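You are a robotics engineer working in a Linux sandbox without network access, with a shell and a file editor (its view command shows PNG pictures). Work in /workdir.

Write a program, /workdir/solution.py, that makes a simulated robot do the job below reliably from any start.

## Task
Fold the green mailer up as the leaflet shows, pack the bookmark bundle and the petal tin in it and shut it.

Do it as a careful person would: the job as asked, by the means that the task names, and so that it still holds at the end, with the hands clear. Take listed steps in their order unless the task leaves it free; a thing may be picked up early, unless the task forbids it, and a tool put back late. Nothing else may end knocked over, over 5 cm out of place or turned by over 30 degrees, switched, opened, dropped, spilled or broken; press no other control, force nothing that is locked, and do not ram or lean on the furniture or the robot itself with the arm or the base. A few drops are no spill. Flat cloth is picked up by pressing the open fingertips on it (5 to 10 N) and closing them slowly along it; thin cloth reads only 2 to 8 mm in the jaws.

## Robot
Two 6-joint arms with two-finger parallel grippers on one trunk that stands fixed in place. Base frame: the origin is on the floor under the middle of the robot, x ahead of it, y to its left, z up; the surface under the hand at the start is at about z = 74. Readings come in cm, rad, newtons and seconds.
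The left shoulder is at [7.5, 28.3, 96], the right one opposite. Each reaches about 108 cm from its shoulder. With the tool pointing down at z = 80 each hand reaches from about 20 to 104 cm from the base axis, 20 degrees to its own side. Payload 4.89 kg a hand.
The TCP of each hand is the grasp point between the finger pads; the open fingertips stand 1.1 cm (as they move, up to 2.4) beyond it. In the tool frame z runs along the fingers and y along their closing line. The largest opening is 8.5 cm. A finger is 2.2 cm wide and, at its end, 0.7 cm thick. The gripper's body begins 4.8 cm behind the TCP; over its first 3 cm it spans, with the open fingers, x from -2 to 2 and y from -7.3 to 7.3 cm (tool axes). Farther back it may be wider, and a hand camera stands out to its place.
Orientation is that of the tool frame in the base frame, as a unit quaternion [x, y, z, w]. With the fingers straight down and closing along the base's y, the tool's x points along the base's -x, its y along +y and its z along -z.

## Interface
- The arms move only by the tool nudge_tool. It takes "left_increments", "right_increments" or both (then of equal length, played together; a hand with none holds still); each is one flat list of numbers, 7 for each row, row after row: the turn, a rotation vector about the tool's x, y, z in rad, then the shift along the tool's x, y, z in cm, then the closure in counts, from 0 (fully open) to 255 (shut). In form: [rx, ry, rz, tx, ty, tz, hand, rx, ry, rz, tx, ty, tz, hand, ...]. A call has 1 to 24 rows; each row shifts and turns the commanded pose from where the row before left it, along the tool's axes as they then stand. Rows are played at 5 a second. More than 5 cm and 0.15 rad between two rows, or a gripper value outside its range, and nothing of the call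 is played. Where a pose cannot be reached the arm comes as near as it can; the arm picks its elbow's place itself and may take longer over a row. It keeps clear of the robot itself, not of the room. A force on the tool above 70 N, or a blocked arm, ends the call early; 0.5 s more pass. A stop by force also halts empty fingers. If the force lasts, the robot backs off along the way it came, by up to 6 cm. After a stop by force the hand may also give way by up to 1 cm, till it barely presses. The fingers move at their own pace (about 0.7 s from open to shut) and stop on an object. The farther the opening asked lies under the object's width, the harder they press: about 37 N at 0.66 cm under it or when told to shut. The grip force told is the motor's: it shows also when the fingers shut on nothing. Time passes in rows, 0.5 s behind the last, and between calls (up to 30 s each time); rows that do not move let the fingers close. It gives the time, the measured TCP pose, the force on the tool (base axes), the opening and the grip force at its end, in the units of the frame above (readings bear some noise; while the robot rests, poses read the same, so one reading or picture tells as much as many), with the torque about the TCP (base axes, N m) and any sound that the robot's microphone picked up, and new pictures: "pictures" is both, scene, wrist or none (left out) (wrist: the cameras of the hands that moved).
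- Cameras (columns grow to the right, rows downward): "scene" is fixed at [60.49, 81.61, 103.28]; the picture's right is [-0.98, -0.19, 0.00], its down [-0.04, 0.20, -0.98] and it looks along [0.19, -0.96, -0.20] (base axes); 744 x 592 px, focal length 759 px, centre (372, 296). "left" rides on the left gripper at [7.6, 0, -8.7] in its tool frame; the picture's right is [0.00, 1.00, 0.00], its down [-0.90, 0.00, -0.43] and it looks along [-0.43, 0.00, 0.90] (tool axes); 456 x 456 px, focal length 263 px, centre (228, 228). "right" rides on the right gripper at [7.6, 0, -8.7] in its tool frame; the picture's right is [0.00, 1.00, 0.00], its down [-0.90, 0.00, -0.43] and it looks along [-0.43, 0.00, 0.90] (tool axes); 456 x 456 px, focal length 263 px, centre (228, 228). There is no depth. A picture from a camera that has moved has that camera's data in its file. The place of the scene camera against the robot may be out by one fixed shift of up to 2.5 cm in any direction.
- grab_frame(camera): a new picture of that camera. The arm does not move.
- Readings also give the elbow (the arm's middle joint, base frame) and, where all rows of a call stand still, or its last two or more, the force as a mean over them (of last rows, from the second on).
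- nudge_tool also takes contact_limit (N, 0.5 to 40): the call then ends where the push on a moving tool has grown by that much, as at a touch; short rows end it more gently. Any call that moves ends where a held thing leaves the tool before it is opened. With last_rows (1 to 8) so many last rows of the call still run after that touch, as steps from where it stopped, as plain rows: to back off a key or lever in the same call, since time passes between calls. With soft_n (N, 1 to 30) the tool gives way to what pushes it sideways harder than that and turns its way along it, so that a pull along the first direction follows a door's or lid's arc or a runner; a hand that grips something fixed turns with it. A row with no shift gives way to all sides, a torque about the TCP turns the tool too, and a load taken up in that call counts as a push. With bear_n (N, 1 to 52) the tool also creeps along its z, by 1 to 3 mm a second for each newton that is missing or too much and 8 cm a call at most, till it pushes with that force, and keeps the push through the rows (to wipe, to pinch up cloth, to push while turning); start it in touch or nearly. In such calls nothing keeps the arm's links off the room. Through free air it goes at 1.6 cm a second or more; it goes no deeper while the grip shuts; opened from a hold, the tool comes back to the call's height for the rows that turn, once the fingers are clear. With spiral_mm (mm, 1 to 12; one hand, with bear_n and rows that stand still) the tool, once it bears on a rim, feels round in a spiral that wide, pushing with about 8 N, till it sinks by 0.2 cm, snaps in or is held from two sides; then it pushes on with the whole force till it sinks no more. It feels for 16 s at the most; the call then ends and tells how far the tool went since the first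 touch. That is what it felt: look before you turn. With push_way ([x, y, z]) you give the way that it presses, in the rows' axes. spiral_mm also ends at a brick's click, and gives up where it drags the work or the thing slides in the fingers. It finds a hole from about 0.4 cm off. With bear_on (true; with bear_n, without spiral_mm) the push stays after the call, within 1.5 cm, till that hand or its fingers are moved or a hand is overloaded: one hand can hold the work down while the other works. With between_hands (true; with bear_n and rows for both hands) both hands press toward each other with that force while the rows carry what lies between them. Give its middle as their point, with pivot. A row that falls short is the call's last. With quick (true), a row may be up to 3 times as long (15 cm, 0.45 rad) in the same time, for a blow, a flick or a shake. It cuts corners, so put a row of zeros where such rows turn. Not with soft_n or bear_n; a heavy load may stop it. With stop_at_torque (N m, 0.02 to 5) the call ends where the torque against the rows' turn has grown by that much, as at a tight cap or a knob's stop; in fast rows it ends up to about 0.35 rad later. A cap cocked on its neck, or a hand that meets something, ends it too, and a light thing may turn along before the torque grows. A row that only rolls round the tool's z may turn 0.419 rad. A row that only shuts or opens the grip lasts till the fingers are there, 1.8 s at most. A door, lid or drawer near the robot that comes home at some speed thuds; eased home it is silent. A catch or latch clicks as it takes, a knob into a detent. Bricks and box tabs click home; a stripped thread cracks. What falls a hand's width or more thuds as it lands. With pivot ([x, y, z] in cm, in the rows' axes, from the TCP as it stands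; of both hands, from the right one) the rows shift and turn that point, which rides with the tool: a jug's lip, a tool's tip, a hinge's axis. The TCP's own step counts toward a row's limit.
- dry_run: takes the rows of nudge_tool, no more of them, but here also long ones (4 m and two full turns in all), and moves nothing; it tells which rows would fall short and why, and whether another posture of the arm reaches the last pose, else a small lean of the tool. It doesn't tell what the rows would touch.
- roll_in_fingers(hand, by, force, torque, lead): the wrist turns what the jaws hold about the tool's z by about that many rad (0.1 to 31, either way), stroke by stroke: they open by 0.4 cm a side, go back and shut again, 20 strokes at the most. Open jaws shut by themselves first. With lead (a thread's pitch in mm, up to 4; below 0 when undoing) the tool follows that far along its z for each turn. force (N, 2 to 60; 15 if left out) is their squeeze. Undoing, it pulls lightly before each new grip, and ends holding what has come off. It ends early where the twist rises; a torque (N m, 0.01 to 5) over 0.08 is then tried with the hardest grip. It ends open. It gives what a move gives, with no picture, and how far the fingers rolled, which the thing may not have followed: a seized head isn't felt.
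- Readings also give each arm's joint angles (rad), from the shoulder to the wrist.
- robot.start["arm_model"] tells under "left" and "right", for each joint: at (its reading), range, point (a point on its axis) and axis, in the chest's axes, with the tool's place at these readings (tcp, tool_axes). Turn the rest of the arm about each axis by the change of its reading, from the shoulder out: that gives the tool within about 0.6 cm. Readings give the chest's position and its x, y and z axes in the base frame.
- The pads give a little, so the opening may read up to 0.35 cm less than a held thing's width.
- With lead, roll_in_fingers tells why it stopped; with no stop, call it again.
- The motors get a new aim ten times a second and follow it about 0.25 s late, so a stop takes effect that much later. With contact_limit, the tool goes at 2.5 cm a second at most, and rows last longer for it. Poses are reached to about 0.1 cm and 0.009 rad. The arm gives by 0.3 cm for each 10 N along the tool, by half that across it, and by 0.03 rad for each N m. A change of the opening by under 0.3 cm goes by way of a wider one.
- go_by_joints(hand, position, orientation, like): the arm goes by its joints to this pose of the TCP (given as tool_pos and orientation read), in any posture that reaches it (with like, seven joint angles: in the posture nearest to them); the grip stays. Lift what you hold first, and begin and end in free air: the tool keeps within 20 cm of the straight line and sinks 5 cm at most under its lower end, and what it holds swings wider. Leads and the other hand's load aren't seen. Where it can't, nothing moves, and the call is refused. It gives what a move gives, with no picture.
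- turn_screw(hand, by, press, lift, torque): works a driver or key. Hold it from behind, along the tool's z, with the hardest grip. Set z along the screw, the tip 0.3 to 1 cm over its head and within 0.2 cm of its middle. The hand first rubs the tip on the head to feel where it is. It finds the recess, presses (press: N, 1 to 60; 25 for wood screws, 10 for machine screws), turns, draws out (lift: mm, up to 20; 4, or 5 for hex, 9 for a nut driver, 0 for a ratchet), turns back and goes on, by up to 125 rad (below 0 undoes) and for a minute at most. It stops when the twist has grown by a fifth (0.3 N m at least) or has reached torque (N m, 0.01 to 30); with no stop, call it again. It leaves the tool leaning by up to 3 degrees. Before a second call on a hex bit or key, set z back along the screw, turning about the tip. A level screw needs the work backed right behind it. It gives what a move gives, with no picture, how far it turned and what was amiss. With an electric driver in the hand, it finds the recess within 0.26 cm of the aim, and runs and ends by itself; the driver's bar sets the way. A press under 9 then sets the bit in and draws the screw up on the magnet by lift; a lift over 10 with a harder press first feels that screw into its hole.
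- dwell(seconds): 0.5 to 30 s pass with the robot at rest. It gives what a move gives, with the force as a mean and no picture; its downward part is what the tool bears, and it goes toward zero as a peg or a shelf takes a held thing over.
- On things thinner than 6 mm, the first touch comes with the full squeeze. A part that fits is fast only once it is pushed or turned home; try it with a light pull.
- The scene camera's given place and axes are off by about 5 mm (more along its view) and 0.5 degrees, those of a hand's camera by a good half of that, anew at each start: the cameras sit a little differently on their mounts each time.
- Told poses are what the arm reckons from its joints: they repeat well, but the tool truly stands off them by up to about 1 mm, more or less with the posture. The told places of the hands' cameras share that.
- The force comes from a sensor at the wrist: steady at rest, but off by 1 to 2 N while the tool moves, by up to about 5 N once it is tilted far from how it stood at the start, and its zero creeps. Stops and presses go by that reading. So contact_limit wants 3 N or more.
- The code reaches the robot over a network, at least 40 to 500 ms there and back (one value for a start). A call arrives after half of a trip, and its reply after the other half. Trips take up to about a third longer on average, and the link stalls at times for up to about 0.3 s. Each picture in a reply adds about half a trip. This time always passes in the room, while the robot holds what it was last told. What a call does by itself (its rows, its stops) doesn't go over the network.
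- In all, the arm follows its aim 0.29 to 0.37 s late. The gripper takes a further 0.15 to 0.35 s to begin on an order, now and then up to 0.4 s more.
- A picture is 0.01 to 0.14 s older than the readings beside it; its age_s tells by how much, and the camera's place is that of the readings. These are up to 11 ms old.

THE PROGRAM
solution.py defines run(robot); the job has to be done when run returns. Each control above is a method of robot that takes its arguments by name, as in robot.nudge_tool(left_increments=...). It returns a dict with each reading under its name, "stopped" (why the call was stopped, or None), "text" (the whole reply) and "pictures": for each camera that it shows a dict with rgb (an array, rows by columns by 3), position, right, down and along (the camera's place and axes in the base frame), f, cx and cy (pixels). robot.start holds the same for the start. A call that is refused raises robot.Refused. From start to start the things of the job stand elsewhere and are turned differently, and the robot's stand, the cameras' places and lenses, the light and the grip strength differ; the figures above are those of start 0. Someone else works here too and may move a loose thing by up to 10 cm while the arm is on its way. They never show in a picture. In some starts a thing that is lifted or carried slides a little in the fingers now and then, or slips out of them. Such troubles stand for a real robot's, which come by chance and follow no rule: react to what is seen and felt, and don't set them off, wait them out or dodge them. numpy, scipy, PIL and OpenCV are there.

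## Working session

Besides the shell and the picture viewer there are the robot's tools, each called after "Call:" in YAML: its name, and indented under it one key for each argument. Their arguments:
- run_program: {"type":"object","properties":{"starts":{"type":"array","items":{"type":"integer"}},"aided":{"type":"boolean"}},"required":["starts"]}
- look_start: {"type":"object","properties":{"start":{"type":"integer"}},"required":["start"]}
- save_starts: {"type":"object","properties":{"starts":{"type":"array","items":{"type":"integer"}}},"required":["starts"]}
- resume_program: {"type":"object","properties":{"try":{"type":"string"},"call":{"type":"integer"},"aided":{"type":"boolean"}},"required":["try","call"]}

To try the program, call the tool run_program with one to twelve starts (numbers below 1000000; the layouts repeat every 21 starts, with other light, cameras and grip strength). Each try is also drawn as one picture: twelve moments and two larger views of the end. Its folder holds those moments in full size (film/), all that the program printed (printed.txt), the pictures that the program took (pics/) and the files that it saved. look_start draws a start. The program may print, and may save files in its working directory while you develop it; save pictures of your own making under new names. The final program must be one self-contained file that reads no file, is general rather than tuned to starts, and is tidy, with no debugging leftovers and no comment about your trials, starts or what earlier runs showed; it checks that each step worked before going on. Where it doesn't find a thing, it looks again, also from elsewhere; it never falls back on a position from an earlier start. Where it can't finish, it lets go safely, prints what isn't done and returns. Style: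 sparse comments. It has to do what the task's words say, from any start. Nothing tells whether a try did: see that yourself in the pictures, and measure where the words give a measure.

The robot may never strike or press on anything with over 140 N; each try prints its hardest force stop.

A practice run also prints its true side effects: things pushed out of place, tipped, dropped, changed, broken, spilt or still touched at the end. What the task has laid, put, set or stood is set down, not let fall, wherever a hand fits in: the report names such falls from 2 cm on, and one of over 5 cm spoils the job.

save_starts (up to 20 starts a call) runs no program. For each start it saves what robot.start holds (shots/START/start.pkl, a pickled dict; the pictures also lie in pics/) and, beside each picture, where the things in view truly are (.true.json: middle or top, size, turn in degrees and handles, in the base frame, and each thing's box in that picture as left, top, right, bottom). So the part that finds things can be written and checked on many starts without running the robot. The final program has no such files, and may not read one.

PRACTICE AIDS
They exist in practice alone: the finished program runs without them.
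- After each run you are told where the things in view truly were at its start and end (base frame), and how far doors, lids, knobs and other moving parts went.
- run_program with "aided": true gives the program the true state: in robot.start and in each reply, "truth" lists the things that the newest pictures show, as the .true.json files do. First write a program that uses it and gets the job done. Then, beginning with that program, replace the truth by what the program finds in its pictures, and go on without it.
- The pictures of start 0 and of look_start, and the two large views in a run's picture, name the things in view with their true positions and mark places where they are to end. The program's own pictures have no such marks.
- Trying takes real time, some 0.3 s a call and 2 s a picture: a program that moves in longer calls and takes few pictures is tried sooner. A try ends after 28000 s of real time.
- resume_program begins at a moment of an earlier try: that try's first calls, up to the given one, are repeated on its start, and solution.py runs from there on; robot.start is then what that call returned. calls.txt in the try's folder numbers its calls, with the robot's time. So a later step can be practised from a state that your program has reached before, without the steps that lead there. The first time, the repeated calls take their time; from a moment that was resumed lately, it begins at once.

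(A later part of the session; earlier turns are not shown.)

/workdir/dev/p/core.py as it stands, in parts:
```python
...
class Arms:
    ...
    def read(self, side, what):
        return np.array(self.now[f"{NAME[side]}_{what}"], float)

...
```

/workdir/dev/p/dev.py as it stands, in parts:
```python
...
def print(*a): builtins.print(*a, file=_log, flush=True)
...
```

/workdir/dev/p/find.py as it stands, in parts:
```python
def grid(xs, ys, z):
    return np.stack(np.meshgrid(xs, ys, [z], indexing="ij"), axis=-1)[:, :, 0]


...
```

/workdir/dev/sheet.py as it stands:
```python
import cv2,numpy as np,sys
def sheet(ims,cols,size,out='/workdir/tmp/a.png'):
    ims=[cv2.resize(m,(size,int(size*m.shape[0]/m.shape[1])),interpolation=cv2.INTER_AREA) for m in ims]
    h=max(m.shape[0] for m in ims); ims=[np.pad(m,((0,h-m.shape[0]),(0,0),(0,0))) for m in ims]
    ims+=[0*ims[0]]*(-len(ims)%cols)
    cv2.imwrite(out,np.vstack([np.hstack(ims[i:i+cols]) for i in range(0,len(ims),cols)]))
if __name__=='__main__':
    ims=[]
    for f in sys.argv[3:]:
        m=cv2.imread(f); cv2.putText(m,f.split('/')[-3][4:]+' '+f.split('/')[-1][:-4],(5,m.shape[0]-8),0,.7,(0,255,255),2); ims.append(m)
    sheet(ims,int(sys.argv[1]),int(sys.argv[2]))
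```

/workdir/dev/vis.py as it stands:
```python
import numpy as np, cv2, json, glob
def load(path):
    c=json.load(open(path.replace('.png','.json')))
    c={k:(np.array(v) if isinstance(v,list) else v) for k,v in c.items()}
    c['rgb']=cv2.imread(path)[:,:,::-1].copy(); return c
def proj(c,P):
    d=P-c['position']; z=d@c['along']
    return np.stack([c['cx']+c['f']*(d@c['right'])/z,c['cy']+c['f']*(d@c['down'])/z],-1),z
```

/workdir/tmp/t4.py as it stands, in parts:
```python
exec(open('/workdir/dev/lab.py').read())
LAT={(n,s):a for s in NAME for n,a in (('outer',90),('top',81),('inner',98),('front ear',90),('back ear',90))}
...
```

Call:
run_program:
  starts: [21,22,23,24,4,29]
  aided: true

```text
start 21: the program ran to its end; ended at 313 s after 120 calls; force stops 0; side effects: gift mailer front is still touched; picture: runs/041_start21/film.png
truly, at the start (base frame, cm): green mailer middle [78.6, 5.4, 74.1], turned -137.0 degrees; bookmark bundle middle [74.5, 26.1, 74.8], turned -166.0 degrees; green mailer inside top [78.8, 5.1, 74.3], turned -137.0 degrees; petal tin middle [86.8, -25.2, 74.9], turned -115.0 degrees; green mailer right inner wall middle [64.8, -7.2, 74.1], turned to 0.0 degrees (shut 90.0, open 0.0); green mailer right wall top middle [67.2, -5.0, 74.1], turned to 0.0 degrees (shut 90.0, open 0.0); green mailer right outer wall middle [69.5, -2.9, 74.1], turned to -0.0 degrees (shut 90.0, open 0.0); green mailer front wall middle [72.8, 11.7, 74.1], turned to 0.0 degrees (shut 90.0, open 0.0); green mailer left front ear middle [81.3, 19.4, 74.1], turned to -0.0 degrees (shut 90.0, open 0.0); green mailer right front ear middle [64.4, 3.9, 74.1], turned to -0.0 degrees (shut 90.0, open 0.0); green mailer right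 back ear middle [75.8, -8.5, 74.1], turned to 0.0 degrees (shut 90.0, open 0.0); green mailer right lid wing middle [82.5, -14.1, 74.1], turned to 0.0 degrees (shut 90.0, open 0.0); green mailer left outer wall middle [87.6, 13.7, 74.1], turned to -0.0 degrees (shut 90.0, open 0.0); green mailer left wall top middle [90.0, 15.9, 74.1], turned to 0.0 degrees (shut 90.0, open 0.0); green mailer left inner wall middle [92.3, 18.0, 74.1], turned to 0.0 degrees (shut 90.0, open 0.0)
truly, at the end (base frame, cm): green mailer middle [69.7, -0.1, 74.2], turned -90.0 degrees; bookmark bundle middle [82.8, 36.0, 74.8], turned -166.0 degrees; green mailer inside top [70.1, -0.1, 74.3], turned -90.0 degrees; petal tin middle [88.4, -28.0, 74.9], turned -115.0 degrees; green mailer left front ear middle [66.6, 9.2, 76.8], turned to 84.5 degrees (shut 90.0, open 0.0); green mailer front wall middle [64.1, -0.1, 77.0], turned to 91.8 degrees (shut 90.0, open 0.0); green mailer left outer wall middle [69.7, 12.2, 74.2], turned to 0.1 degrees (shut 90.0, open 0.0); green mailer left back ear middle [74.7, 9.1, 77.8], turned to 84.5 degrees (shut 90.0, open 0.0); green mailer left wall top middle [69.7, 15.4, 74.2], turned to 0.4 degrees (shut 90.0, open 0.0); green mailer back wall middle [76.9, -0.1, 76.6], turned to 57.9 degrees (shut 90.0, open 0.0); green mailer right front ear middle [66.6, -9.3, 76.8], turned to 83.8 degrees (shut 90.0, open 0.0); green mailer left inner wall middle [69.7, 18.6, 74.2], turned to -0.0 degrees (shut 90.0, open 0.0); green mailer right back ear middle [74.7, -9.3, 77.8], turned to 84.9 degrees (shut 90.0, open 0.0); green mailer left lid wing middle [81.4, 10.2, 83.8], turned to 0.1 degrees (shut 90.0, open 0.0); green mailer lid middle [81.3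, -0.1, 83.7], turned to 0.3 degrees (shut 90.0, open 0.0); green mailer right outer wall middle [69.6, -12.3, 74.2], turned to 0.1 degrees (shut 90.0, open 0.0)
truly, parts that move: green mailer right inner wall turns from 90 (shut) to 0 (open) degrees: 0 at the start, 0 to 0.1 on the way, 0.1 at the end; green mailer right wall top turns from 90 (shut) to 0 (open) degrees: 0 at the start, -0.2 to 0 on the way, -0.2 at the end; green mailer right outer wall turns from 90 (shut) to 0 (open) degrees: -0 at the start, -0 to 0.1 on the way, 0.1 at the end; green mailer front wall turns from 90 (shut) to 0 (open) degrees: 0 at the start, 0 to 136.5 on the way, 91.8 at the end; green mailer left front ear turns from 90 (shut) to 0 (open) degrees: -0 at the start, -3.8 to 163.9 on the way, 84.5 at the end; green mailer right front ear turns from 90 (shut) to 0 (open) degrees: -0 at the start, -3.8 to 162.6 on the way, 83.8 at the end; green mailer right back ear turns from 90 (shut) to 0 (open) degrees: 0 at the start, -3 to 163 on the way, 84.9 at the end; green mailer right lid wing turns from 90 (shut) to 0 (open) degrees: 0 at the start, 0 to 0.1 on the way, 0.1 at the end

start 22: the program ran to its end; ended at 382 s after 132 calls; force stops 0; side effects: gift mailer front is still touched; picture: runs/041_start22/film.png
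truly, at the start (base frame, cm): green mailer middle [86.4, 2.2, 74.1], turned 129.0 degrees; bookmark bundle middle [86.8, 32.1, 74.8], turned -32.0 degrees; green mailer inside top [86.1, 1.9, 74.3], turned 129.0 degrees; petal tin middle [93.2, -31.1, 74.9], turned 129.0 degrees; green mailer tuck flap middle [67.1, -13.6, 74.1], turned to -0.0 degrees (shut 90.0, open 0.0); green mailer right inner wall middle [74.6, 16.6, 74.1], turned to 0.0 degrees (shut 90.0, open 0.0); green mailer lid middle [73.3, -8.6, 74.1], turned to -0.0 degrees (shut 90.0, open 0.0); green mailer right wall top middle [76.6, 14.2, 74.1], turned to 0.0 degrees (shut 90.0, open 0.0); green mailer left lid wing middle [79.7, -16.6, 74.1], turned to 0.0 degrees (shut 90.0, open 0.0); green mailer right lid wing middle [66.7, -0.6, 74.1], turned to 0.0 degrees (shut 90.0, open 0.0); green mailer right outer wall middle [78.6, 11.7, 74.1], turned to -0.0 degrees (shut 90.0, open 0.0); green mailer right back ear middle [72.6, 5.7, 74.1], turned to 0.0 degrees (shut 90.0, open 0.0); green mailer right front ear middle [85.6, 16.4, 74.1], turned to -0.0 degrees (shut 90.0, open 0.0); green mailer back wall middle [79.8, -3.3, 74.1], turned to -0.0 degrees (shut 90.0, open 0.0); green mailer left back ear middle [87.1, -12.0, 74.1], turned to 0.0 degrees (shut 90.0, open 0.0)
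truly, at the end (base frame, cm): green mailer middle [69.6, 0.1, 74.2], turned -89.0 degrees; bookmark bundle middle [86.8, 32.1, 74.8], turned -32.0 degrees; green mailer inside top [70.0, 0.1, 74.3], turned -89.0 degrees; petal tin middle [93.2, -31.1, 74.9], turned 129.0 degrees; green mailer left front ear middle [66.5, 9.3, 76.8], turned to 83.9 degrees (shut 90.0, open 0.0); green mailer front wall middle [64.1, 0.0, 77.0], turned to 91.7 degrees (shut 90.0, open 0.0); green mailer left outer wall middle [69.5, 12.3, 74.2], turned to 0.1 degrees (shut 90.0, open 0.0); green mailer left back ear middle [74.6, 9.3, 77.8], turned to 86.1 degrees (shut 90.0, open 0.0); green mailer left wall top middle [69.5, 15.6, 74.2], turned to 0.3 degrees (shut 90.0, open 0.0); green mailer back wall middle [76.8, 0.2, 76.6], turned to 58.0 degrees (shut 90.0, open 0.0); green mailer right front ear middle [66.7, -9.0, 76.8], turned to 88.3 degrees (shut 90.0, open 0.0); green mailer left inner wall middle [69.5, 18.8, 74.2], turned to 0.2 degrees (shut 90.0, open 0.0); green mailer right back ear middle [74.8, -9.2, 77.8], turned to 82.8 degrees (shut 90.0, open 0.0); green mailer left lid wing middle [81.2, 10.5, 83.8], turned to 0.3 degrees (shut 90.0, open 0.0); green mailer lid middle [81.3, 0.2, 83.7], turned to 0.2 degrees (shut 90.0, open 0.0); green mailer right outer wall middle [69.8, -12.2, 74.2], turned to 0.0 degrees (shut 90.0, open 0.0)
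truly, parts that move: green mailer tuck flap turns from 90 (shut) to 0 (open) degrees: -0 at the start, -0 to 1.1 on the way, 0.1 at the end; green mailer right inner wall turns from 90 (shut) to 0 (open) degrees: 0 at the start, -0.1 to 0 on the way, -0 at the end; green mailer lid turns from 90 (shut) to 0 (open) degrees: -0 at the start, -1.3 to 6 on the way, 0.2 at the end; green mailer right wall top turns from 90 (shut) to 0 (open) degrees: 0 at the start, -0.1 to 0.1 on the way, 0 at the end; green mailer left lid wing turns from 90 (shut) to 0 (open) degrees: 0 at the start, -0.1 to 0.3 on the way, 0.3 at the end; green mailer right lid wing turns from 90 (shut) to 0 (open) degrees: 0 at the start, 0 to 0.9 on the way, 0.4 at the end; green mailer right outer wall turns from 90 (shut) to 0 (open) degrees: -0 at the start, -0.5 to 0.1 on the way, 0 at the end; green mailer right back ear turns from 90 (shut) to 0 (open) degrees: 0 at the start, -3 to 158.8 on the way, 82.8 at the end

start 23: the program ran to its end; ended at 69 s after 32 calls; force stops 0; side effects: none; picture: runs/041_start23/film.png
truly, at the start (base frame, cm): green mailer middle [82.0, -6.5, 74.1], turned 145.0 degrees; bookmark bundle middle [100.7, 21.5, 74.8], turned -113.0 degrees; green mailer inside top [81.8, -6.8, 74.3], turned 145.0 degrees; petal tin middle [75.0, -39.1, 74.9], turned 134.0 degrees; green mailer tuck flap middle [67.7, -26.9, 74.1], turned to -0.0 degrees (shut 90.0, open 0.0); green mailer lid middle [72.3, -20.3, 74.1], turned to -0.0 degrees (shut 90.0, open 0.0); green mailer left lid wing middle [80.7, -26.4, 74.1], turned to 0.0 degrees (shut 90.0, open 0.0); green mailer right lid wing middle [63.8, -14.5, 74.1], turned to 0.0 degrees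 (shut 90.0, open 0.0); green mailer back wall middle [77.1, -13.5, 74.1], turned to -0.0 degrees (shut 90.0, open 0.0); green mailer right inner wall middle [66.8, 4.2, 74.1], turned to 0.0 degrees (shut 90.0, open 0.0); green mailer left back ear middle [86.6, -20.0, 74.1], turned to 0.0 degrees (shut 90.0, open 0.0); green mailer right back ear middle [67.8, -6.8, 74.1], turned to 0.0 degrees (shut 90.0, open 0.0); green mailer right wall top middle [69.4, 2.4, 74.1], turned to 0.0 degrees (shut 90.0, open 0.0); green mailer right outer wall middle [72.0, 0.6, 74.1], turned to -0.0 degrees (shut 90.0, open 0.0); green mailer right front ear middle [77.5, 7.0, 74.1], turned to -0.0 degrees (shut 90.0, open 0.0); green mailer left outer wall middle [92.1, -13.5, 74.1], turned to -0.0 degrees (shut 90.0, open 0.0)
truly, at the end (base frame, cm): green mailer middle [82.0, -6.5, 74.1], turned 145.0 degrees; bookmark bundle middle [96.8, 20.9, 74.8], turned -112.0 degrees; green mailer inside top [81.8, -6.8, 74.3], turned 145.0 degrees; petal tin middle [75.0, -39.1, 74.9], turned 134.0 degrees; green mailer right front ear middle [77.5, 7.0, 74.1], turned to -0.0 degrees (shut 90.0, open 0.0); green mailer front wall middle [86.9, 0.5, 74.1], turned to 0.0 degrees (shut 90.0, open 0.0); green mailer left front ear middle [96.3, -6.2, 74.1], turned to -0.0 degrees (shut 90.0, open 0.0); green mailer right outer wall middle [72.0, 0.6, 74.1], turned to -0.0 degrees (shut 90.0, open 0.0); green mailer right wall top middle [69.4, 2.4, 74.1], turned to 0.0 degrees (shut 90.0, open 0.0); leaflet middle [118.9, -2.4, 87.3], turned -93.0 degrees; green mailer right inner wall middle [66.8, 4.2, 74.1], turned to 0.0 degrees (shut 90.0, open 0.0); green mailer left outer wall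 middle [92.1, -13.5, 74.1], turned to -0.0 degrees (shut 90.0, open 0.0); green mailer left wall top middle [94.7, -15.4, 74.1], turned to 0.0 degrees (shut 90.0, open 0.0); green mailer right back ear middle [67.8, -6.8, 74.1], turned to 0.0 degrees (shut 90.0, open 0.0); green mailer left inner wall middle [97.3, -17.2, 74.1], turned to 0.0 degrees (shut 90.0, open 0.0); green mailer back wall middle [77.1, -13.5, 74.1], turned to -0.0 degrees (shut 90.0, open 0.0)
truly, parts that move: green mailer tuck flap turns from 90 (shut) to 0 (open) degrees: -0 at the start, -0 to -0 on the way, -0 at the end; green mailer lid turns from 90 (shut) to 0 (open) degrees: -0 at the start, -0 to -0 on the way, -0 at the end; green mailer left lid wing turns from 90 (shut) to 0 (open) degrees: 0 at the start, 0 to 0 on the way, 0 at the end; green mailer right lid wing turns from 90 (shut) to 0 (open) degrees: 0 at the start, 0 to 0 on the way, 0 at the end; green mailer back wall turns from 90 (shut) to 0 (open) degrees: -0 at the start, -0 to -0 on the way, -0 at the end; green mailer right inner wall turns from 90 (shut) to 0 (open) degrees: 0 at the start, 0 to 0 on the way, 0 at the end; green mailer left back ear turns from 90 (shut) to 0 (open) degrees: 0 at the start, 0 to 0 on the way, 0 at the end; green mailer right back ear turns from 90 (shut) to 0 (open) degrees: 0 at the start, 0 to 0 on the way, 0 at the end

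start 24: the program ran to its end; ended at 161 s after 74 calls; force stops 0; side effects: none; picture: runs/041_start24/film.png
truly, at the start (base frame, cm): green mailer middle [80.2, -22.5, 74.1], turned 22.0 degrees; bookmark bundle middle [79.6, 24.1, 74.8], turned 62.0 degrees; green mailer inside top [80.1, -22.1, 74.3], turned 22.0 degrees; petal tin middle [75.2, -43.4, 74.9], turned 10.0 degrees; green mailer left inner wall middle [63.0, -29.6, 74.1], turned to 0.0 degrees (shut 90.0, open 0.0); green mailer left wall top middle [65.9, -28.4, 74.1], turned to 0.0 degrees (shut 90.0, open 0.0); green mailer tuck flap middle [70.8, 0.6, 74.1], turned to -0.0 degrees (shut 90.0, open 0.0); green mailer left outer wall middle [68.9, -27.1, 74.1], turned to -0.0 degrees (shut 90.0, open 0.0); green mailer left front ear middle [72.8, -34.6, 74.1], turned to -0.0 degrees (shut 90.0, open 0.0); green mailer left lid wing middle [64.2, -10.7, 74.1], turned to 0.0 degrees (shut 90.0, open 0.0); green mailer left back ear middle [66.4, -19.1, 74.1], turned to 0.0 degrees (shut 90.0, open 0.0); green mailer lid middle [73.8, -6.8, 74.1], turned to -0.0 degrees (shut 90.0, open 0.0); green mailer right lid wing middle [83.3, -2.8, 74.1], turned to 0.0 degrees (shut 90.0, open 0.0)
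truly, at the end (base frame, cm): green mailer middle [63.6, 0.4, 74.2], turned -81.0 degrees; bookmark bundle middle [82.8, 34.9, 74.8], turned 72.0 degrees; green mailer inside top [64.0, 0.4, 74.3], turned -81.0 degrees; petal tin middle [75.2, -43.4, 74.9], turned 10.0 degrees; green mailer right front ear middle [57.0, -12.2, 74.1], turned to -0.6 degrees (shut 90.0, open 0.0); green mailer tuck flap middle [88.3, 4.1, 74.2], turned to 0.0 degrees (shut 90.0, open 0.0); green mailer right wall top middle [65.9, -14.9, 74.2], turned to 0.2 degrees (shut 90.0, open 0.0); green mailer left lid wing middle [78.9, 13.1, 74.2], turned to 0.3 degrees (shut 90.0, open 0.0); green mailer right inner wall middle [66.4, -18.1, 74.2], turned to 0.1 degrees (shut 90.0, open 0.0); green mailer right outer wall middle [65.4, -11.7, 74.2], turned to -0.0 degrees (shut 90.0, open 0.0); green mailer lid middle [80.3, 2.9, 74.2], turned to -0.0 degrees (shut 90.0, open 0.0); green mailer front wall middle [55.1, -0.9, 74.1], turned to -0.3 degrees (shut 90.0, open 0.0); green mailer left back ear middle [70.2, 13.0, 74.2], turned to 0.2 degrees (shut 90.0, open 0.0); green mailer right back ear middle [73.6, -9.7, 74.2], turned to 0.3 degrees (shut 90.0, open 0.0); green mailer back wall middle [72.0, 1.7, 74.2], turned to -0.0 degrees (shut 90.0, open 0.0); green mailer right lid wing middle [82.0, -7.3, 74.2], turned to 0.3 degrees (shut 90.0, open 0.0)
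truly, parts that move: green mailer left inner wall turns from 90 (shut) to 0 (open) degrees: 0 at the start, -3 to 0.1 on the way, -0.3 at the end; green mailer left wall top turns from 90 (shut) to 0 (open) degrees: 0 at the start, -2.8 to 0 on the way, -0.1 at the end; green mailer tuck flap turns from 90 (shut) to 0 (open) degrees: -0 at the start, -0.1 to -0 on the way, 0 at the end; green mailer left outer wall turns from 90 (shut) to 0 (open) degrees: -0 at the start, -0.8 to 0.4 on the way, 0.2 at the end; green mailer left front ear turns from 90 (shut) to 0 (open) degrees: -0 at the start, -0 to 0.2 on the way, 0.2 at the end; green mailer left lid wing turns from 90 (shut) to 0 (open) degrees: 0 at the start, 0 to 0.3 on the way, 0.3 at the end; green mailer left back ear turns from 90 (shut) to 0 (open) degrees: 0 at the start, 0 to 0.2 on the way, 0.2 at the end; green mailer lid turns from 90 (shut) to 0 (open) degrees: -0 at the start, -0 to 0.3 on the way, -0 at the end

start 4: the program ran to its end; ended at 291 s after 111 calls; force stops 0; side effects: gift mailer front is still touched; picture: runs/041_start4/film.png
truly, at the start (base frame, cm): green mailer middle [71.0, -3.9, 74.1], turned -75.0 degrees; bookmark bundle middle [91.1, 27.3, 74.8], turned -129.0 degrees; green mailer inside top [71.4, -3.8, 74.3], turned -75.0 degrees; petal tin middle [95.1, -18.8, 74.9], turned -4.0 degrees; green mailer right front ear middle [65.9, -17.2, 74.1], turned to -0.0 degrees (shut 90.0, open 0.0); green mailer front wall middle [62.7, -6.2, 74.1], turned to 0.0 degrees (shut 90.0, open 0.0); green mailer right outer wall middle [74.2, -15.8, 74.1], turned to -0.0 degrees (shut 90.0, open 0.0); green mailer right wall top middle [75.0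, -18.9, 74.1], turned to 0.0 degrees (shut 90.0, open 0.0); green mailer right inner wall middle [75.9, -21.9, 74.1], turned to 0.0 degrees (shut 90.0, open 0.0); green mailer right back ear middle [82.1, -12.8, 74.1], turned to 0.0 degrees (shut 90.0, open 0.0); green mailer left front ear middle [59.8, 4.9, 74.1], turned to -0.0 degrees (shut 90.0, open 0.0); green mailer back wall middle [79.2, -1.7, 74.1], turned to -0.0 degrees (shut 90.0, open 0.0); green mailer left inner wall middle [66.1, 14.1, 74.1], turned to 0.0 degrees (shut 90.0, open 0.0); green mailer left outer wall middle [67.7, 7.9, 74.1], turned to -0.0 degrees (shut 90.0, open 0.0); green mailer left wall top middle [66.9, 11.0, 74.1], turned to 0.0 degrees (shut 90.0, open 0.0); green mailer left back ear middle [76.1, 9.3, 74.1], turned to 0.0 degrees (shut 90.0, open 0.0)
truly, at the end (base frame, cm): green mailer middle [69.5, 0.0, 74.2], turned -89.0 degrees; bookmark bundle middle [87.3, 33.1, 74.8], turned -129.0 degrees; green mailer inside top [69.9, 0.0, 74.3], turned -89.0 degrees; petal tin middle [95.1, -18.8, 74.9], turned -4.0 degrees; green mailer left front ear middle [66.2, 9.3, 76.8], turned to 82.7 degrees (shut 90.0, open 0.0); green mailer front wall middle [63.9, -0.1, 77.0], turned to 91.6 degrees (shut 90.0, open 0.0); green mailer left outer wall middle [69.2, 12.3, 74.2], turned to 0.1 degrees (shut 90.0, open 0.0); green mailer left back ear middle [74.3, 9.4, 77.8], turned to 85.0 degrees (shut 90.0, open 0.0); green mailer left wall top middle [69.1, 15.5, 74.2], turned to -0.0 degrees (shut 90.0, open 0.0); green mailer back wall middle [76.7, 0.2, 76.6], turned to 57.3 degrees (shut 90.0, open 0.0); green mailer right front ear middle [66.6, -9.2, 76.9], turned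 to 85.5 degrees (shut 90.0, open 0.0); green mailer left inner wall middle [69.1, 18.7, 74.2], turned to -0.0 degrees (shut 90.0, open 0.0); green mailer right back ear middle [74.7, -9.1, 77.8], turned to 82.9 degrees (shut 90.0, open 0.0); green mailer left lid wing middle [81.0, 10.6, 83.7], turned to 0.3 degrees (shut 90.0, open 0.0); green mailer right outer wall middle [69.7, -12.2, 74.2], turned to 0.1 degrees (shut 90.0, open 0.0); green mailer lid middle [81.2, 0.3, 83.7], turned to 0.2 degrees (shut 90.0, open 0.0)
truly, parts that move: green mailer right front ear turns from 90 (shut) to 0 (open) degrees: -0 at the start, -3.2 to 165.6 on the way, 85.5 at the end; green mailer front wall turns from 90 (shut) to 0 (open) degrees: 0 at the start, -2.8 to 136.2 on the way, 91.6 at the end; green mailer right outer wall turns from 90 (shut) to 0 (open) degrees: -0 at the start, -0.1 to 0.2 on the way, 0.1 at the end; green mailer right wall top turns from 90 (shut) to 0 (open) degrees: 0 at the start, 0 to 0.2 on the way, 0.1 at the end; green mailer right inner wall turns from 90 (shut) to 0 (open) degrees: 0 at the start, 0 to 0.1 on the way, 0 at the end; green mailer right back ear turns from 90 (shut) to 0 (open) degrees: 0 at the start, -2.7 to 160.4 on the way, 82.9 at the end; green mailer left front ear turns from 90 (shut) to 0 (open) degrees: -0 at the start, -3.2 to 160.6 on the way, 82.7 at the end; green mailer back wall turns from 90 (shut) to 0 (open) degrees: -0 at the start, -0.2 to 136.2 on the way, 57.3 at the end

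start 29: the program ran to its end; ended at 490 s after 186 calls; force stops 0; side effects: petal tin was dropped, not set down; petal tin was let fall 8 cm into its place; picture: runs/041_start29/film.png
truly, at the start (base frame, cm): green mailer middle [73.6, -9.5, 74.1], turned -124.0 degrees; bookmark bundle middle [81.2, 25.7, 74.8], turned -36.0 degrees; green mailer inside top [73.9, -9.7, 74.3], turned -124.0 degrees; petal tin middle [67.9, -37.8, 74.9], turned 56.0 degrees; green mailer right inner wall middle [63.2, -25.1, 74.1], turned to 0.0 degrees (shut 90.0, open 0.0); green mailer right wall top middle [65.0, -22.4, 74.1], turned to 0.0 degrees (shut 90.0, open 0.0); green mailer right outer wall middle [66.8, -19.7, 74.1], turned to -0.0 degrees (shut 90.0, open 0.0); green mailer right front ear middle [60.2, -14.4, 74.1], turned to -0.0 degrees (shut 90.0, open 0.0); green mailer right back ear middle [74.2, -23.7, 74.1], turned to 0.0 degrees (shut 90.0, open 0.0); green mailer left front ear middle [72.9, 4.7, 74.1], turned to -0.0 degrees (shut 90.0, open 0.0); green mailer front wall middle [66.5, -4.8, 74.1], turned to 0.0 degrees (shut 90.0, open 0.0); green mailer right lid wing middle [82.1, -27.5, 74.1], turned to 0.0 degrees (shut 90.0, open 0.0); green mailer back wall middle [80.7, -14.2, 74.1], turned to -0.0 degrees (shut 90.0, open 0.0); green mailer left wall top middle [82.1, 3.4, 74.1], turned to 0.0 degrees (shut 90.0, open 0.0); green mailer left inner wall middle [83.9, 6.1, 74.1], turned to 0.0 degrees (shut 90.0, open 0.0); green mailer left outer wall middle [80.3, 0.7, 74.1], turned to -0.0 degrees (shut 90.0, open 0.0)
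truly, at the end (base frame, cm): green mailer middle [78.9, 22.0, 78.7], turned -26.0 degrees; bookmark bundle middle [87.9, 48.1, 74.8], turned -26.0 degrees; green mailer inside top [79.1, 22.3, 78.4], turned -26.0 degrees; petal tin middle [78.5, 13.8, 74.9], turned 24.0 degrees; green mailer front wall middle [78.2, 20.5, 85.5], turned to 74.3 degrees (shut 90.0, open 0.0); green mailer right front ear middle [87.4, 18.2, 83.9], turned to 82.2 degrees (shut 90.0, open 0.0); green mailer right outer wall middle [89.8, 18.7, 80.0], turned to 49.9 degrees (shut 90.0, open 0.0); green mailer left front ear middle [70.8, 26.3, 83.9], turned to 85.6 degrees (shut 90.0, open 0.0); green mailer right inner wall middle [90.7, 21.9, 82.4], turned to 78.2 degrees (shut 90.0, open 0.0); green mailer right wall top middle [92.4, 19.7, 81.5], turned to 27.5 degrees (shut 90.0, open 0.0); green mailer right back ear middle [89.6, 23.0, 77.1], turned to 85.0 degrees (shut 90.0, open 0.0); green mailer left outer wall middle [69.3, 28.4, 79.9], turned to 43.7 degrees (shut 90.0, open 0.0); green mailer back wall middle [81.6, 27.6, 74.7], turned to 64.5 degrees (shut 90.0, open 0.0); green mailer left inner wall middle [71.0, 31.6, 82.5], turned to 59.3 degrees (shut 90.0, open 0.0); green mailer left back ear middle [72.9, 31.1, 77.1], turned to 81.3 degrees (shut 90.0, open 0.0); green mailer left wall top middle [68.2, 31.1, 81.3], turned to 38.9 degrees (shut 90.0, open 0.0)
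truly, parts that move: green mailer right inner wall turns from 90 (shut) to 0 (open) degrees: 0 at the start, 0 to 133 on the way, 78.2 at the end; green mailer right wall top turns from 90 (shut) to 0 (open) degrees: 0 at the start, 0 to 60.9 on the way, 27.5 at the end; green mailer right outer wall turns from 90 (shut) to 0 (open) degrees: -0 at the start, -0 to 90.5 on the way, 49.9 at the end; green mailer right front ear turns from 90 (shut) to 0 (open) degrees: -0 at the start, -5.3 to 159.3 on the way, 82.2 at the end; green mailer right back ear turns from 90 (shut) to 0 (open) degrees: 0 at the start, -2.6 to 165.8 on the way, 85 at the end; green mailer left front ear turns from 90 (shut) to 0 (open) degrees: -0 at the start, -5.3 to 168.6 on the way, 85.6 at the end; green mailer front wall turns from 90 (shut) to 0 (open) degrees: 0 at the start, -0.8 to 137.4 on the way, 74.3 at the end; green mailer right lid wing turns from 90 (shut) to 0 (open) degrees: 0 at the start, -0.2 to 0.1 on the way, -0.2 at the end
```

```bash
cd /workdir/dev; ./logs 041 . 200
```

```text
== 041_start21
#6 10s spot bookmark bundle [74.54 26.02 74] 194 ('err', ([0.04, -0.08]), -166.0)
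#15 29s spot petal tin [87.26 -24.99 74] 0 ('err', ([0.46, 0.21]), -115.0)
#24 44s blank M 78.6 5.4 -137 | err -0.06 -0.08 -0.4 
#28 56s cage (([16., -8]), 0) (([-16., 8]), 1) to [65.4 -0] -90
#31 58s blank M 66.7 0.8 -89 | err -0.33 0.26 -0.3 
#46 88s calibrated M 66.7 0.8 -89 | err 0.01 0.14 -0.0 
#57 111s raise_front M 66.8 0.8 -89 F=73 | err -0.02 0.00 0.5 
#66 136s tow M 68.9 0.1 150 F=71 | err 0.04 -0.02 -0.2 
#79 174s raise_back M 68.9 0.1 150 F=57 B=65 | err -0.03 -0.03 -0.2 
#88 204s tow M 69.4 0.0 -90 F=57 | err -0.02 0.12 -0.1 
#102 252s turn_ears_of M 69.5 -0.1 -90 F=74 Lfe=84 Lbe=85 | err 0.06 0.07 0.3 
#116 298s turn_ears_of M 69.6 0.0 -90 F=74 Rfe=84 Rbe=85 Lfe=84 Lbe=84 | err 0.04 -0.01 0.0 Rfe+3
 #120 NOTE the right forearm leant on something, up to 18 N / stopped in row 10 (right hand): the arm was blocked
#120 313s TROUBLE Stopped('stopped in row 10 (right hand): the arm was blocked; the commanded pose is now the measured one') move:222 < work:806 < work:1261 < square_walls:1016 < roll_sides:1055 < run
== 041_start22
#6 9s blank M 86.4 2.2 129 | err 0.38 0.20 0.2 
#10 23s cage (([-11., 23]), 0) (([17., -8]), 0) to [72.92 4.51] 196
#13 27s blank M 84.3 7.0 154 | err 0.53 -0.03 -0.4 
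#18 45s cage (([10., 23]), 0) (([-16., -7]), 1) to [64.75 -0] -90
#21 49s blank M 77.0 11.5 -157 | err 0.38 -0.29 0.2 
#26 65s cage (([10., 23]), 0) (([-16., -8]), 0) to [64.75 -0] -90
#29 69s blank M 67.9 9.1 -141 | err 0.14 -0.46 0.2 
#33 84s cage (([10., 23]), 0) (([-16., -8]), 0) to [64.75 -0] -90
#36 87s blank M 59.8 4.8 -123 | err -0.04 -0.41 -0.1 
#40 99s cage (([10., 23]), 0) (([-16., -8]), 0) to [64.75 -0] -90
#43 103s blank M 65.0 0.4 -89 | err -0.26 -0.46 0.1 
#58 137s calibrated M 65.0 0.4 -89 | err -0.02 -0.03 0.0 
#69 164s raise_front M 65.0 0.4 -88 F=74 | err -0.01 0.06 -0.5 
#78 191s tow M 68.4 0.2 150 F=72 | err 0.06 -0.06 -0.2 
#91 232s raise_back M 68.4 0.2 150 F=58 B=66 | err 0.01 -0.03 -0.2 
#100 265s tow M 69.0 0.1 -90 F=58 | err 0.06 -0.00 0.3 
#114 314s turn_ears_of M 69.0 0.0 -90 F=75 Lfe=84 Lbe=86 | err -0.01 -0.04 0.4 
#128 363s turn_ears_of M 69.3 0.0 -89 F=75 Rfe=88 Rbe=83 Lfe=84 Lbe=86 | err -0.00 -0.03 -0.6 
 #132 NOTE the right forearm leant on something, up to 21 N / stopped in row 10 (right hand): the arm was blocked
#132 382s TROUBLE Stopped('stopped in row 10 (right hand): the arm was blocked; the commanded pose is now the measured one') move:222 < work:806 < work:1261 < square_walls:1016 < roll_sides:1055 < run
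== 041_start23
#6 9s spot bookmark bundle [100.39 21.67 74] 247 ('err', ([-0.31, 0.17]), -113.0)
#12 24s spot bookmark bundle [101.91 21.05 74] 248 ('err', ([-0.29, 0.15]), -112.0)
#18 37s spot bookmark bundle [103.43 20.46 74] 248 ('err', ([-0.27, 0.16]), -112.0)
#28 57s spot bookmark bundle [94.84 21.6 74] 249 ('err', ([-0.26, 0.1]), -112.0)
 #31 NOTE stopped in row 1 (left hand): the held thing left the tool
#32 68s TROUBLE Trouble("the bookmark bundle can't be gripped") pick:1108 < shift:1123 < make_room:891 < run:1297
== 041_start24
#6 10s spot bookmark bundle [79.68 24.17 74] 62 ('err', ([0.08, 0.07]), 62.0)
#12 25s spot bookmark bundle [86.17 21.56 74] 72 ('err', ([-0.13, 0.16]), 72.0)
#21 46s blank M 80.2 -22.5 22 | err 0.14 0.12 0.2 
#25 58s cage (([-17., -8]), 0) (([11., 23]), 0) to [73.38 -4.51] -16
#28 61s blank M 78.2 -16.3 12 | err -0.00 0.18 -0.7 
#32 72s cage (([-17., -8]), 0) (([11., 23]), 0) to [73.33 -4.5] -17
#35 75s blank M 75.8 -10.1 4 | err 0.12 0.10 -0.2 
#39 88s cage (([16., -7]), 1) (([-10., 23]), 0) to [65.75 -0.36] -86
#42 92s blank M 70.2 -7.7 -32 | err -0.01 0.16 -0.0 
#46 106s cage (([16., -8]), 0) (([-10., 23]), 0) to [65.75 -0.36] -86
#49 110s blank M 66.5 -5.7 -55 | err -0.04 0.09 0.4 
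#53 122s cage (([16., -8]), 0) (([-10., 23]), 0) to [65.27 -0.72] -86
#56 126s blank M 64.2 -2.6 -67 | err -0.08 0.11 -0.1 
#60 136s cage (([16., -8]), 0) (([-10., 23]), 0) to [64.95 -0.51] -85
#63 139s blank M 63.6 -0.7 -75 | err -0.04 0.11 -0.0 
#67 148s cage (([16., -8]), 0) (([-10., 23]), 0) to [64.66 -0.21] -85
#70 152s blank M 63.5 0.2 -79 | err -0.09 0.13 -0.4 
#74 161s cage (([16., -8]), 0) (([-10., 23]), 0) to [64.65 0.1] -86
#74 161s TROUBLE Trouble("it doesn't follow the fingers") bring_blank:942 < run:1297
== 041_start29
#6 9s spot bookmark bundle [81.39 25.36 74] 324 ('err', ([0.19, -0.34]), -36.0)
#15 27s spot petal tin [68.33 -37.94 74] 0 ('err', ([0.43, -0.14]), 56.0)
#24 41s blank M 73.6 -9.5 -124 | err 0.34 -0.03 0.6 
#28 52s cage (([16., -8]), 0) (([-16., 8]), 1) to [65.5 -0.03] -90
#31 54s blank M 66.5 -1.6 -90 | err 0.22 -0.25 0.3 
#46 83s calibrated M 66.5 -1.6 -90 | err -0.08 -0.10 0.0 
#57 108s raise_front M 66.6 -1.6 -89 F=73 | err 0.02 -0.05 -0.2 
#66 134s tow M 68.9 -0.1 150 F=71 | err 0.18 0.11 0.6 Rw-3
#79 170s raise_back M 68.9 -0.1 150 F=57 B=65 | err 0.19 -0.12 -0.1 
#88 201s tow M 69.5 0.2 -90 F=57 | err -0.02 -0.02 0.6 
#102 246s turn_ears_of M 69.8 0.2 -90 F=74 Lfe=88 Lbe=82 | err 0.03 -0.09 0.5 
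#116 292s turn_ears_of M 69.6 0.2 -90 F=74 Rfe=82 Rbe=86 Lfe=88 Lbe=82 | err 0.00 -0.03 0.3 
#137 353s square_walls M 69.7 0.1 -89 F=86 B=77 Rbe=86 Lfe=88 Lbe=88 | err -0.00 -0.05 0.6 
#165 420s roll_sides M 55.1 -10.0 22.8 -16 t39 | F=79 B=90 L=-18 Rbe=90 Ro=90 Rt=10 Ri=132 Lfe=86 Lw=-10 | err -18.28 16.60 -88.6 F+37 B-4 L+17 T+24 Rw+12 Rt+71 Ri-34 Lfe+4 Lw+90
#168 444s spot bookmark bundle [84.41 34.87 74] 324 ('err', ([-0.09, 0.17]), -36.0)
 #172 NOTE stopped in row 9 (left hand): the held thing left the tool
#177 461s pack M 60.7 -3.0 25.1 -48 t41 | F=81 B=91 T=-6 Rbe=90 Ro=90 Rt=57 Ri=122 Lw=-10 Li=59 | err -24.27 11.15 -66.3 F-86 T+6 Rw+14 Rt+24 Ri-24 Lw+90 Li+39
 #179 NOTE heard: thud
#180 475s spot petal tin [67.96 -42.6 74] 0 ('err', ([0.06, -0.1]), 57.0)
 #185 NOTE right hand out of reach, approached as far as the arm can: row 2 (row 2: joint 3 at its end (1 is at the shoulder); short by 1.5 cm and 0.0 rad)
 #186 NOTE right hand out of reach, approached as far as the arm can: row 4 (row 4: joint 3 at its end (1 is at the shoulder); short by 1.8 cm and 0.0 rad)
#186 490s TROUBLE Stopped('out of reach') move:222 < put:1116 < pack:1140 < <lambda>:798 < run:1297
== 041_start4
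#6 10s spot bookmark bundle [90.98 27.42 74] 231 ('err', ([-0.12, 0.12]), -129.0)
#15 29s blank M 71.0 -3.9 -75 | err -0.37 0.09 0.4 
#19 38s cage (([16., 8]), 0) (([-16., -8]), 0) to [64.72 -0.13] -89
#22 40s blank M 65.7 0.2 -92 | err -0.43 -0.00 0.4 
#37 69s calibrated M 65.7 0.2 -92 | err -0.03 0.11 0.3 
#48 92s raise_front M 65.8 0.2 -91 F=73 | err -0.05 0.07 -0.2 
#57 117s tow M 68.2 0.2 151 F=71 | err 0.02 -0.10 0.2 
#70 153s raise_back M 68.2 0.2 151 F=57 B=65 | err -0.06 -0.14 0.2 
#79 185s tow M 68.8 0.0 -89 F=57 | err -0.01 0.14 0.2 
#93 230s turn_ears_of M 68.9 0.0 -88 F=73 Lfe=83 Lbe=85 | err -0.02 0.10 -0.2 
#107 275s turn_ears_of M 69.0 0.0 -88 F=73 Rfe=86 Rbe=83 Lfe=83 Lbe=85 | err -0.06 0.19 -0.4 Rfe+3 Lfe+3
 #111 NOTE the right forearm leant on something, up to 29 N / stopped in row 11 (right hand): the arm was blocked
#111 291s TROUBLE Stopped('stopped in row 11 (right hand): the arm was blocked; the commanded pose is now the measured one') move:222 < work:806 < work:1261 < square_walls:1016 < roll_sides:1055 < run
```

```bash
cd /workdir; ls runs/041_start21/film; python3 dev/sheet.py 3 520 $(ls runs/041_start21/film/*.png | tail -3) $(ls runs/041_start29/film/*.png | sed -n 9,11p); tail -3 runs/041_start21/calls.txt | cut -c1-300
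```

```text
00_0s.png
01_20s.png
02_38s.png
03_62s.png
04_81s.png
05_103s.png
06_124s.png
07_154s.png
08_184s.png
09_238s.png
10_279s.png
11_313s.png
118 307.4 s nudge_tool
119 310.6 s nudge_tool
120 313.1 s nudge_tool
```

View /workdir/tmp/a.png

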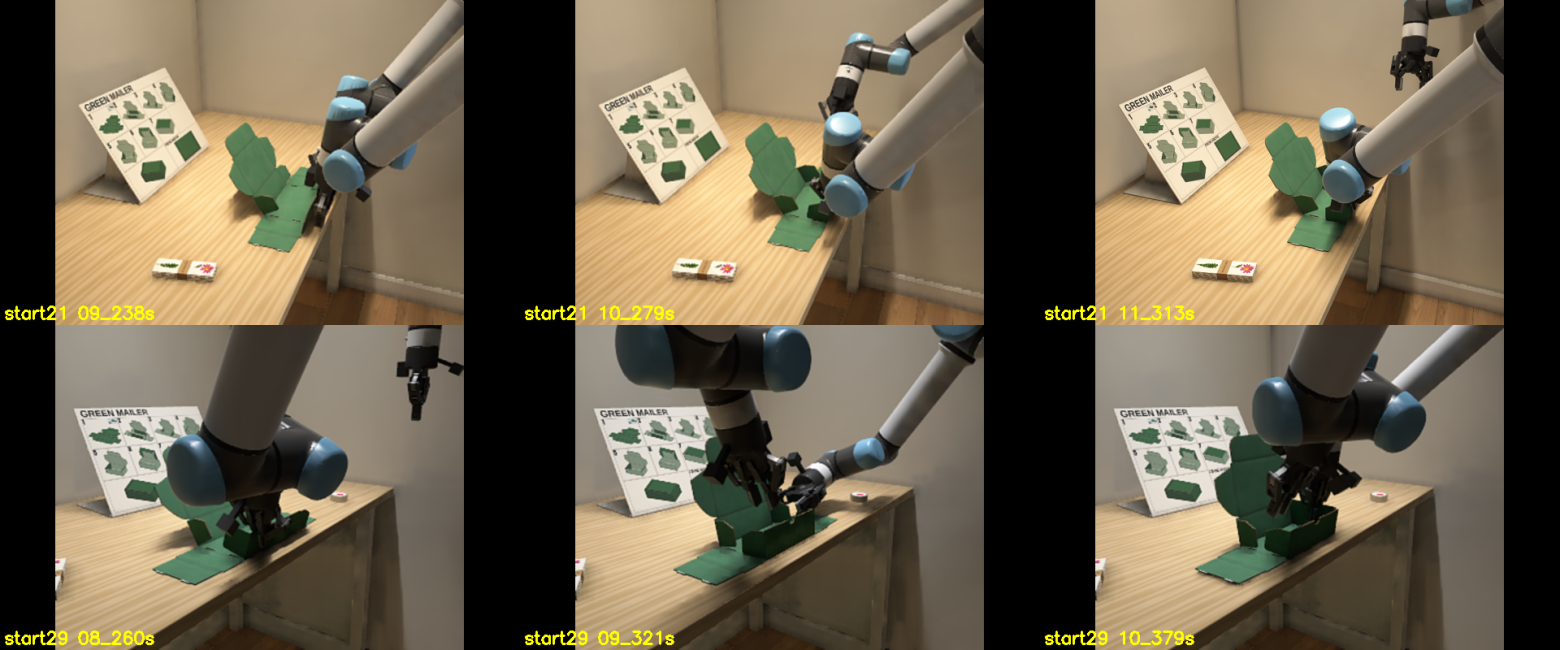

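```bash
cd /workdir; python3 - <<'EOF'
import pickle,numpy as np
np.set_printoptions(precision=2,suppress=True,linewidth=200)
for l in (0,1,4,8,13,2,3):
    S=pickle.load(open(f'shots/{l}/start.pkl','rb'))
    print(l,np.array(S['right_joint angles']),np.array(S['right_elbow']),np.array(S['right_tool_pos']),S['chest position'])
print(np.array(S['arm_model']['right']['range']).T)
print(np.array(S['arm_model']['right']['point']),np.array(S['arm_model']['right']['axis']))
EOF
cat runs/041_start21/printed.txt | tail; python3 dev/sheet.py 4 390 $(ls runs/041_start21/film/*.png | sed -n 2,9p) $(ls runs/041_start4/film/*.png | sed -n 9,12p)
```

```text
0 [0.01 0.1  0.   1.69 1.79 1.57 0.01] [ 10.39 -41.2  138.29] [ 58.38 -27.82 105.49] [0.03, -0.01, 95.99]
1 [0.08 0.27 0.   1.64 1.92 1.57 0.08] [ 17.4  -40.31 136.92] [ 63.05 -23.77  99.37] [0.0, 0.0, 96.01]
4 [0.17 0.24 0.   1.72 1.97 1.57 0.17] [ 15.82 -39.6  137.3 ] [ 59.25 -19.3   98.04] [0.01, 0.01, 96.0]
8 [-0.18  0.28  0.    1.66  1.94  1.57 -0.18] [ 17.91 -43.4  136.79] [ 65.94 -39.1   98.42] [-0.01, 0.01, 96.0]
13 [-0.34  0.18  0.    1.55  1.73  1.57 -0.34] [ 13.29 -43.79 137.8 ] [ 63.51 -47.85 107.58] [0.0, 0.01, 95.99]
2 [-0.07  0.05  0.    1.8   1.86  1.57 -0.07] [  8.29 -41.5  138.39] [ 56.65 -32.07 103.12] [-0.0, 0.0, 96.0]
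3 [-0.13  0.08  0.    1.85  1.94  1.57 -0.13] [  9.5  -41.8  138.42] [ 57.4  -35.36 100.2 ] [0.02, -0.02, 96.02]
[[-2.97 -1.66  0.    0.03 -1.15 -2.97 -3.05]
 [ 2.97  1.95  0.    2.86  4.76  2.97  3.05]]
[[  6.   -42.     0.  ]
 [  7.83 -28.32   0.  ]
 [  7.83 -28.32   0.  ]
 [  9.48 -41.76  42.36]
 [ 45.78 -46.63  28.4 ]
 [ 47.47 -34.04  28.4 ]
 [ 57.39 -35.38  18.4 ]] [[ 0.    0.    1.  ]
 [ 0.13  0.99  0.  ]
 [ 0.    0.    0.  ]
 [ 0.13  0.99  0.  ]
 [-0.13 -0.99  0.  ]
 [-0.99  0.13 -0.  ]
 [ 0.   -0.   -1.  ]]
```

View /workdir/tmp/a.png

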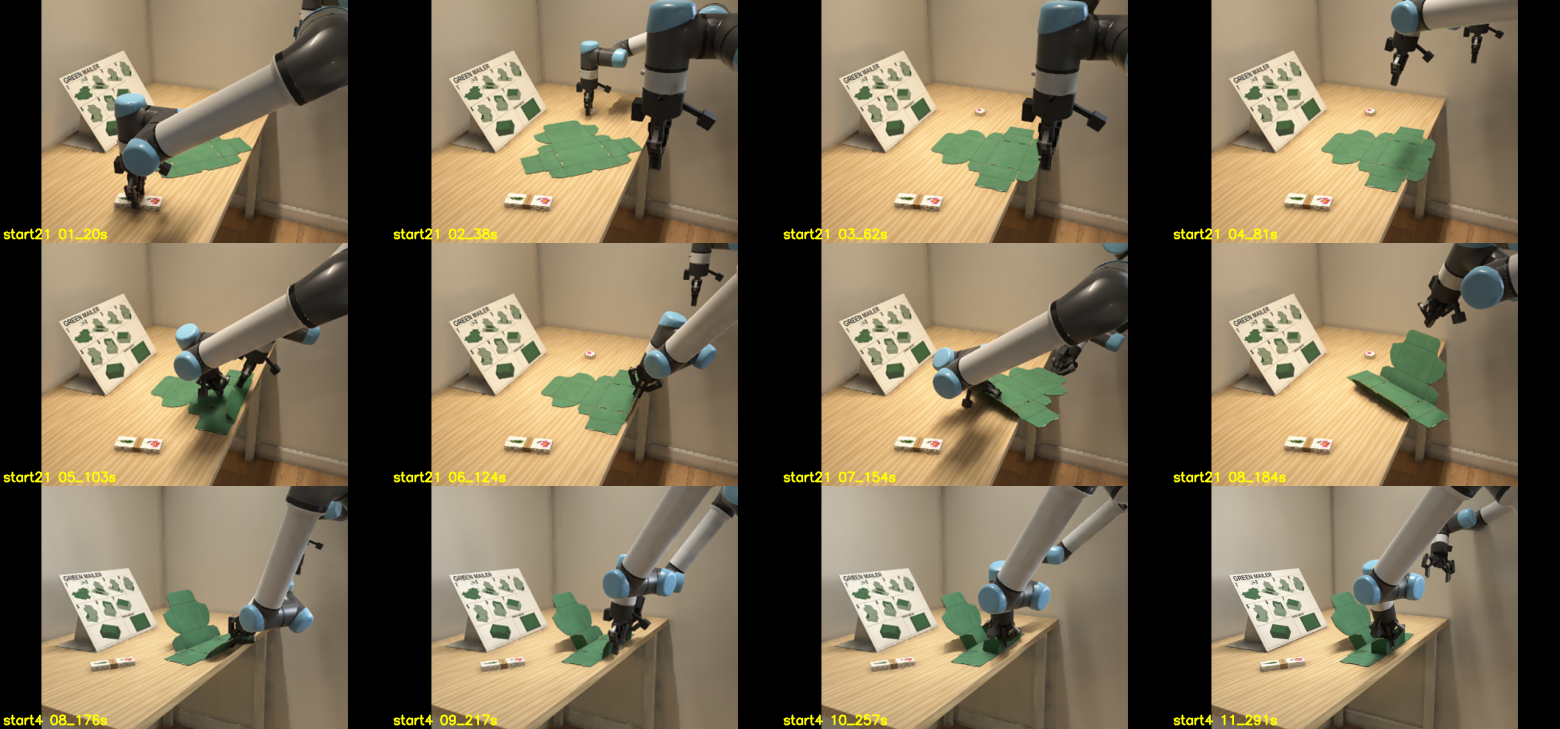

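```bash
cd /workdir; cat > tmp/t5.py <<'EOF'
exec(open('/workdir/dev/lab.py').read())
from vis import proj
ims=[]
for l in range(21):
    c=load(f'shots/{l}/pics/000_scene.png')
    xs,ys=np.arange(150,-10,-1.),np.arange(-20,-160,-1.)
    P=grid(xs,ys,0); px,z=proj(c,P); im=cv2.remap(c['rgb'][:,:,::-1],px[...,0].astype('f'),px[...,1].astype('f'),cv2.INTER_LINEAR)
    im=cv2.resize(cv2.convertScaleAbs(im,alpha=1.6),None,fx=2,fy=2)
    for y in (-60,-80,-100,-120): cv2.line(im,(2*(-20-y),0),(2*(-20-y),400),(0,255,255),1)
    cv2.putText(im,str(l),(3,25),0,.8,(0,0,255),2); ims.append(im)
sheet(ims,7,220)
EOF
python3 tmp/t5.py
```

```text
(no output)
```

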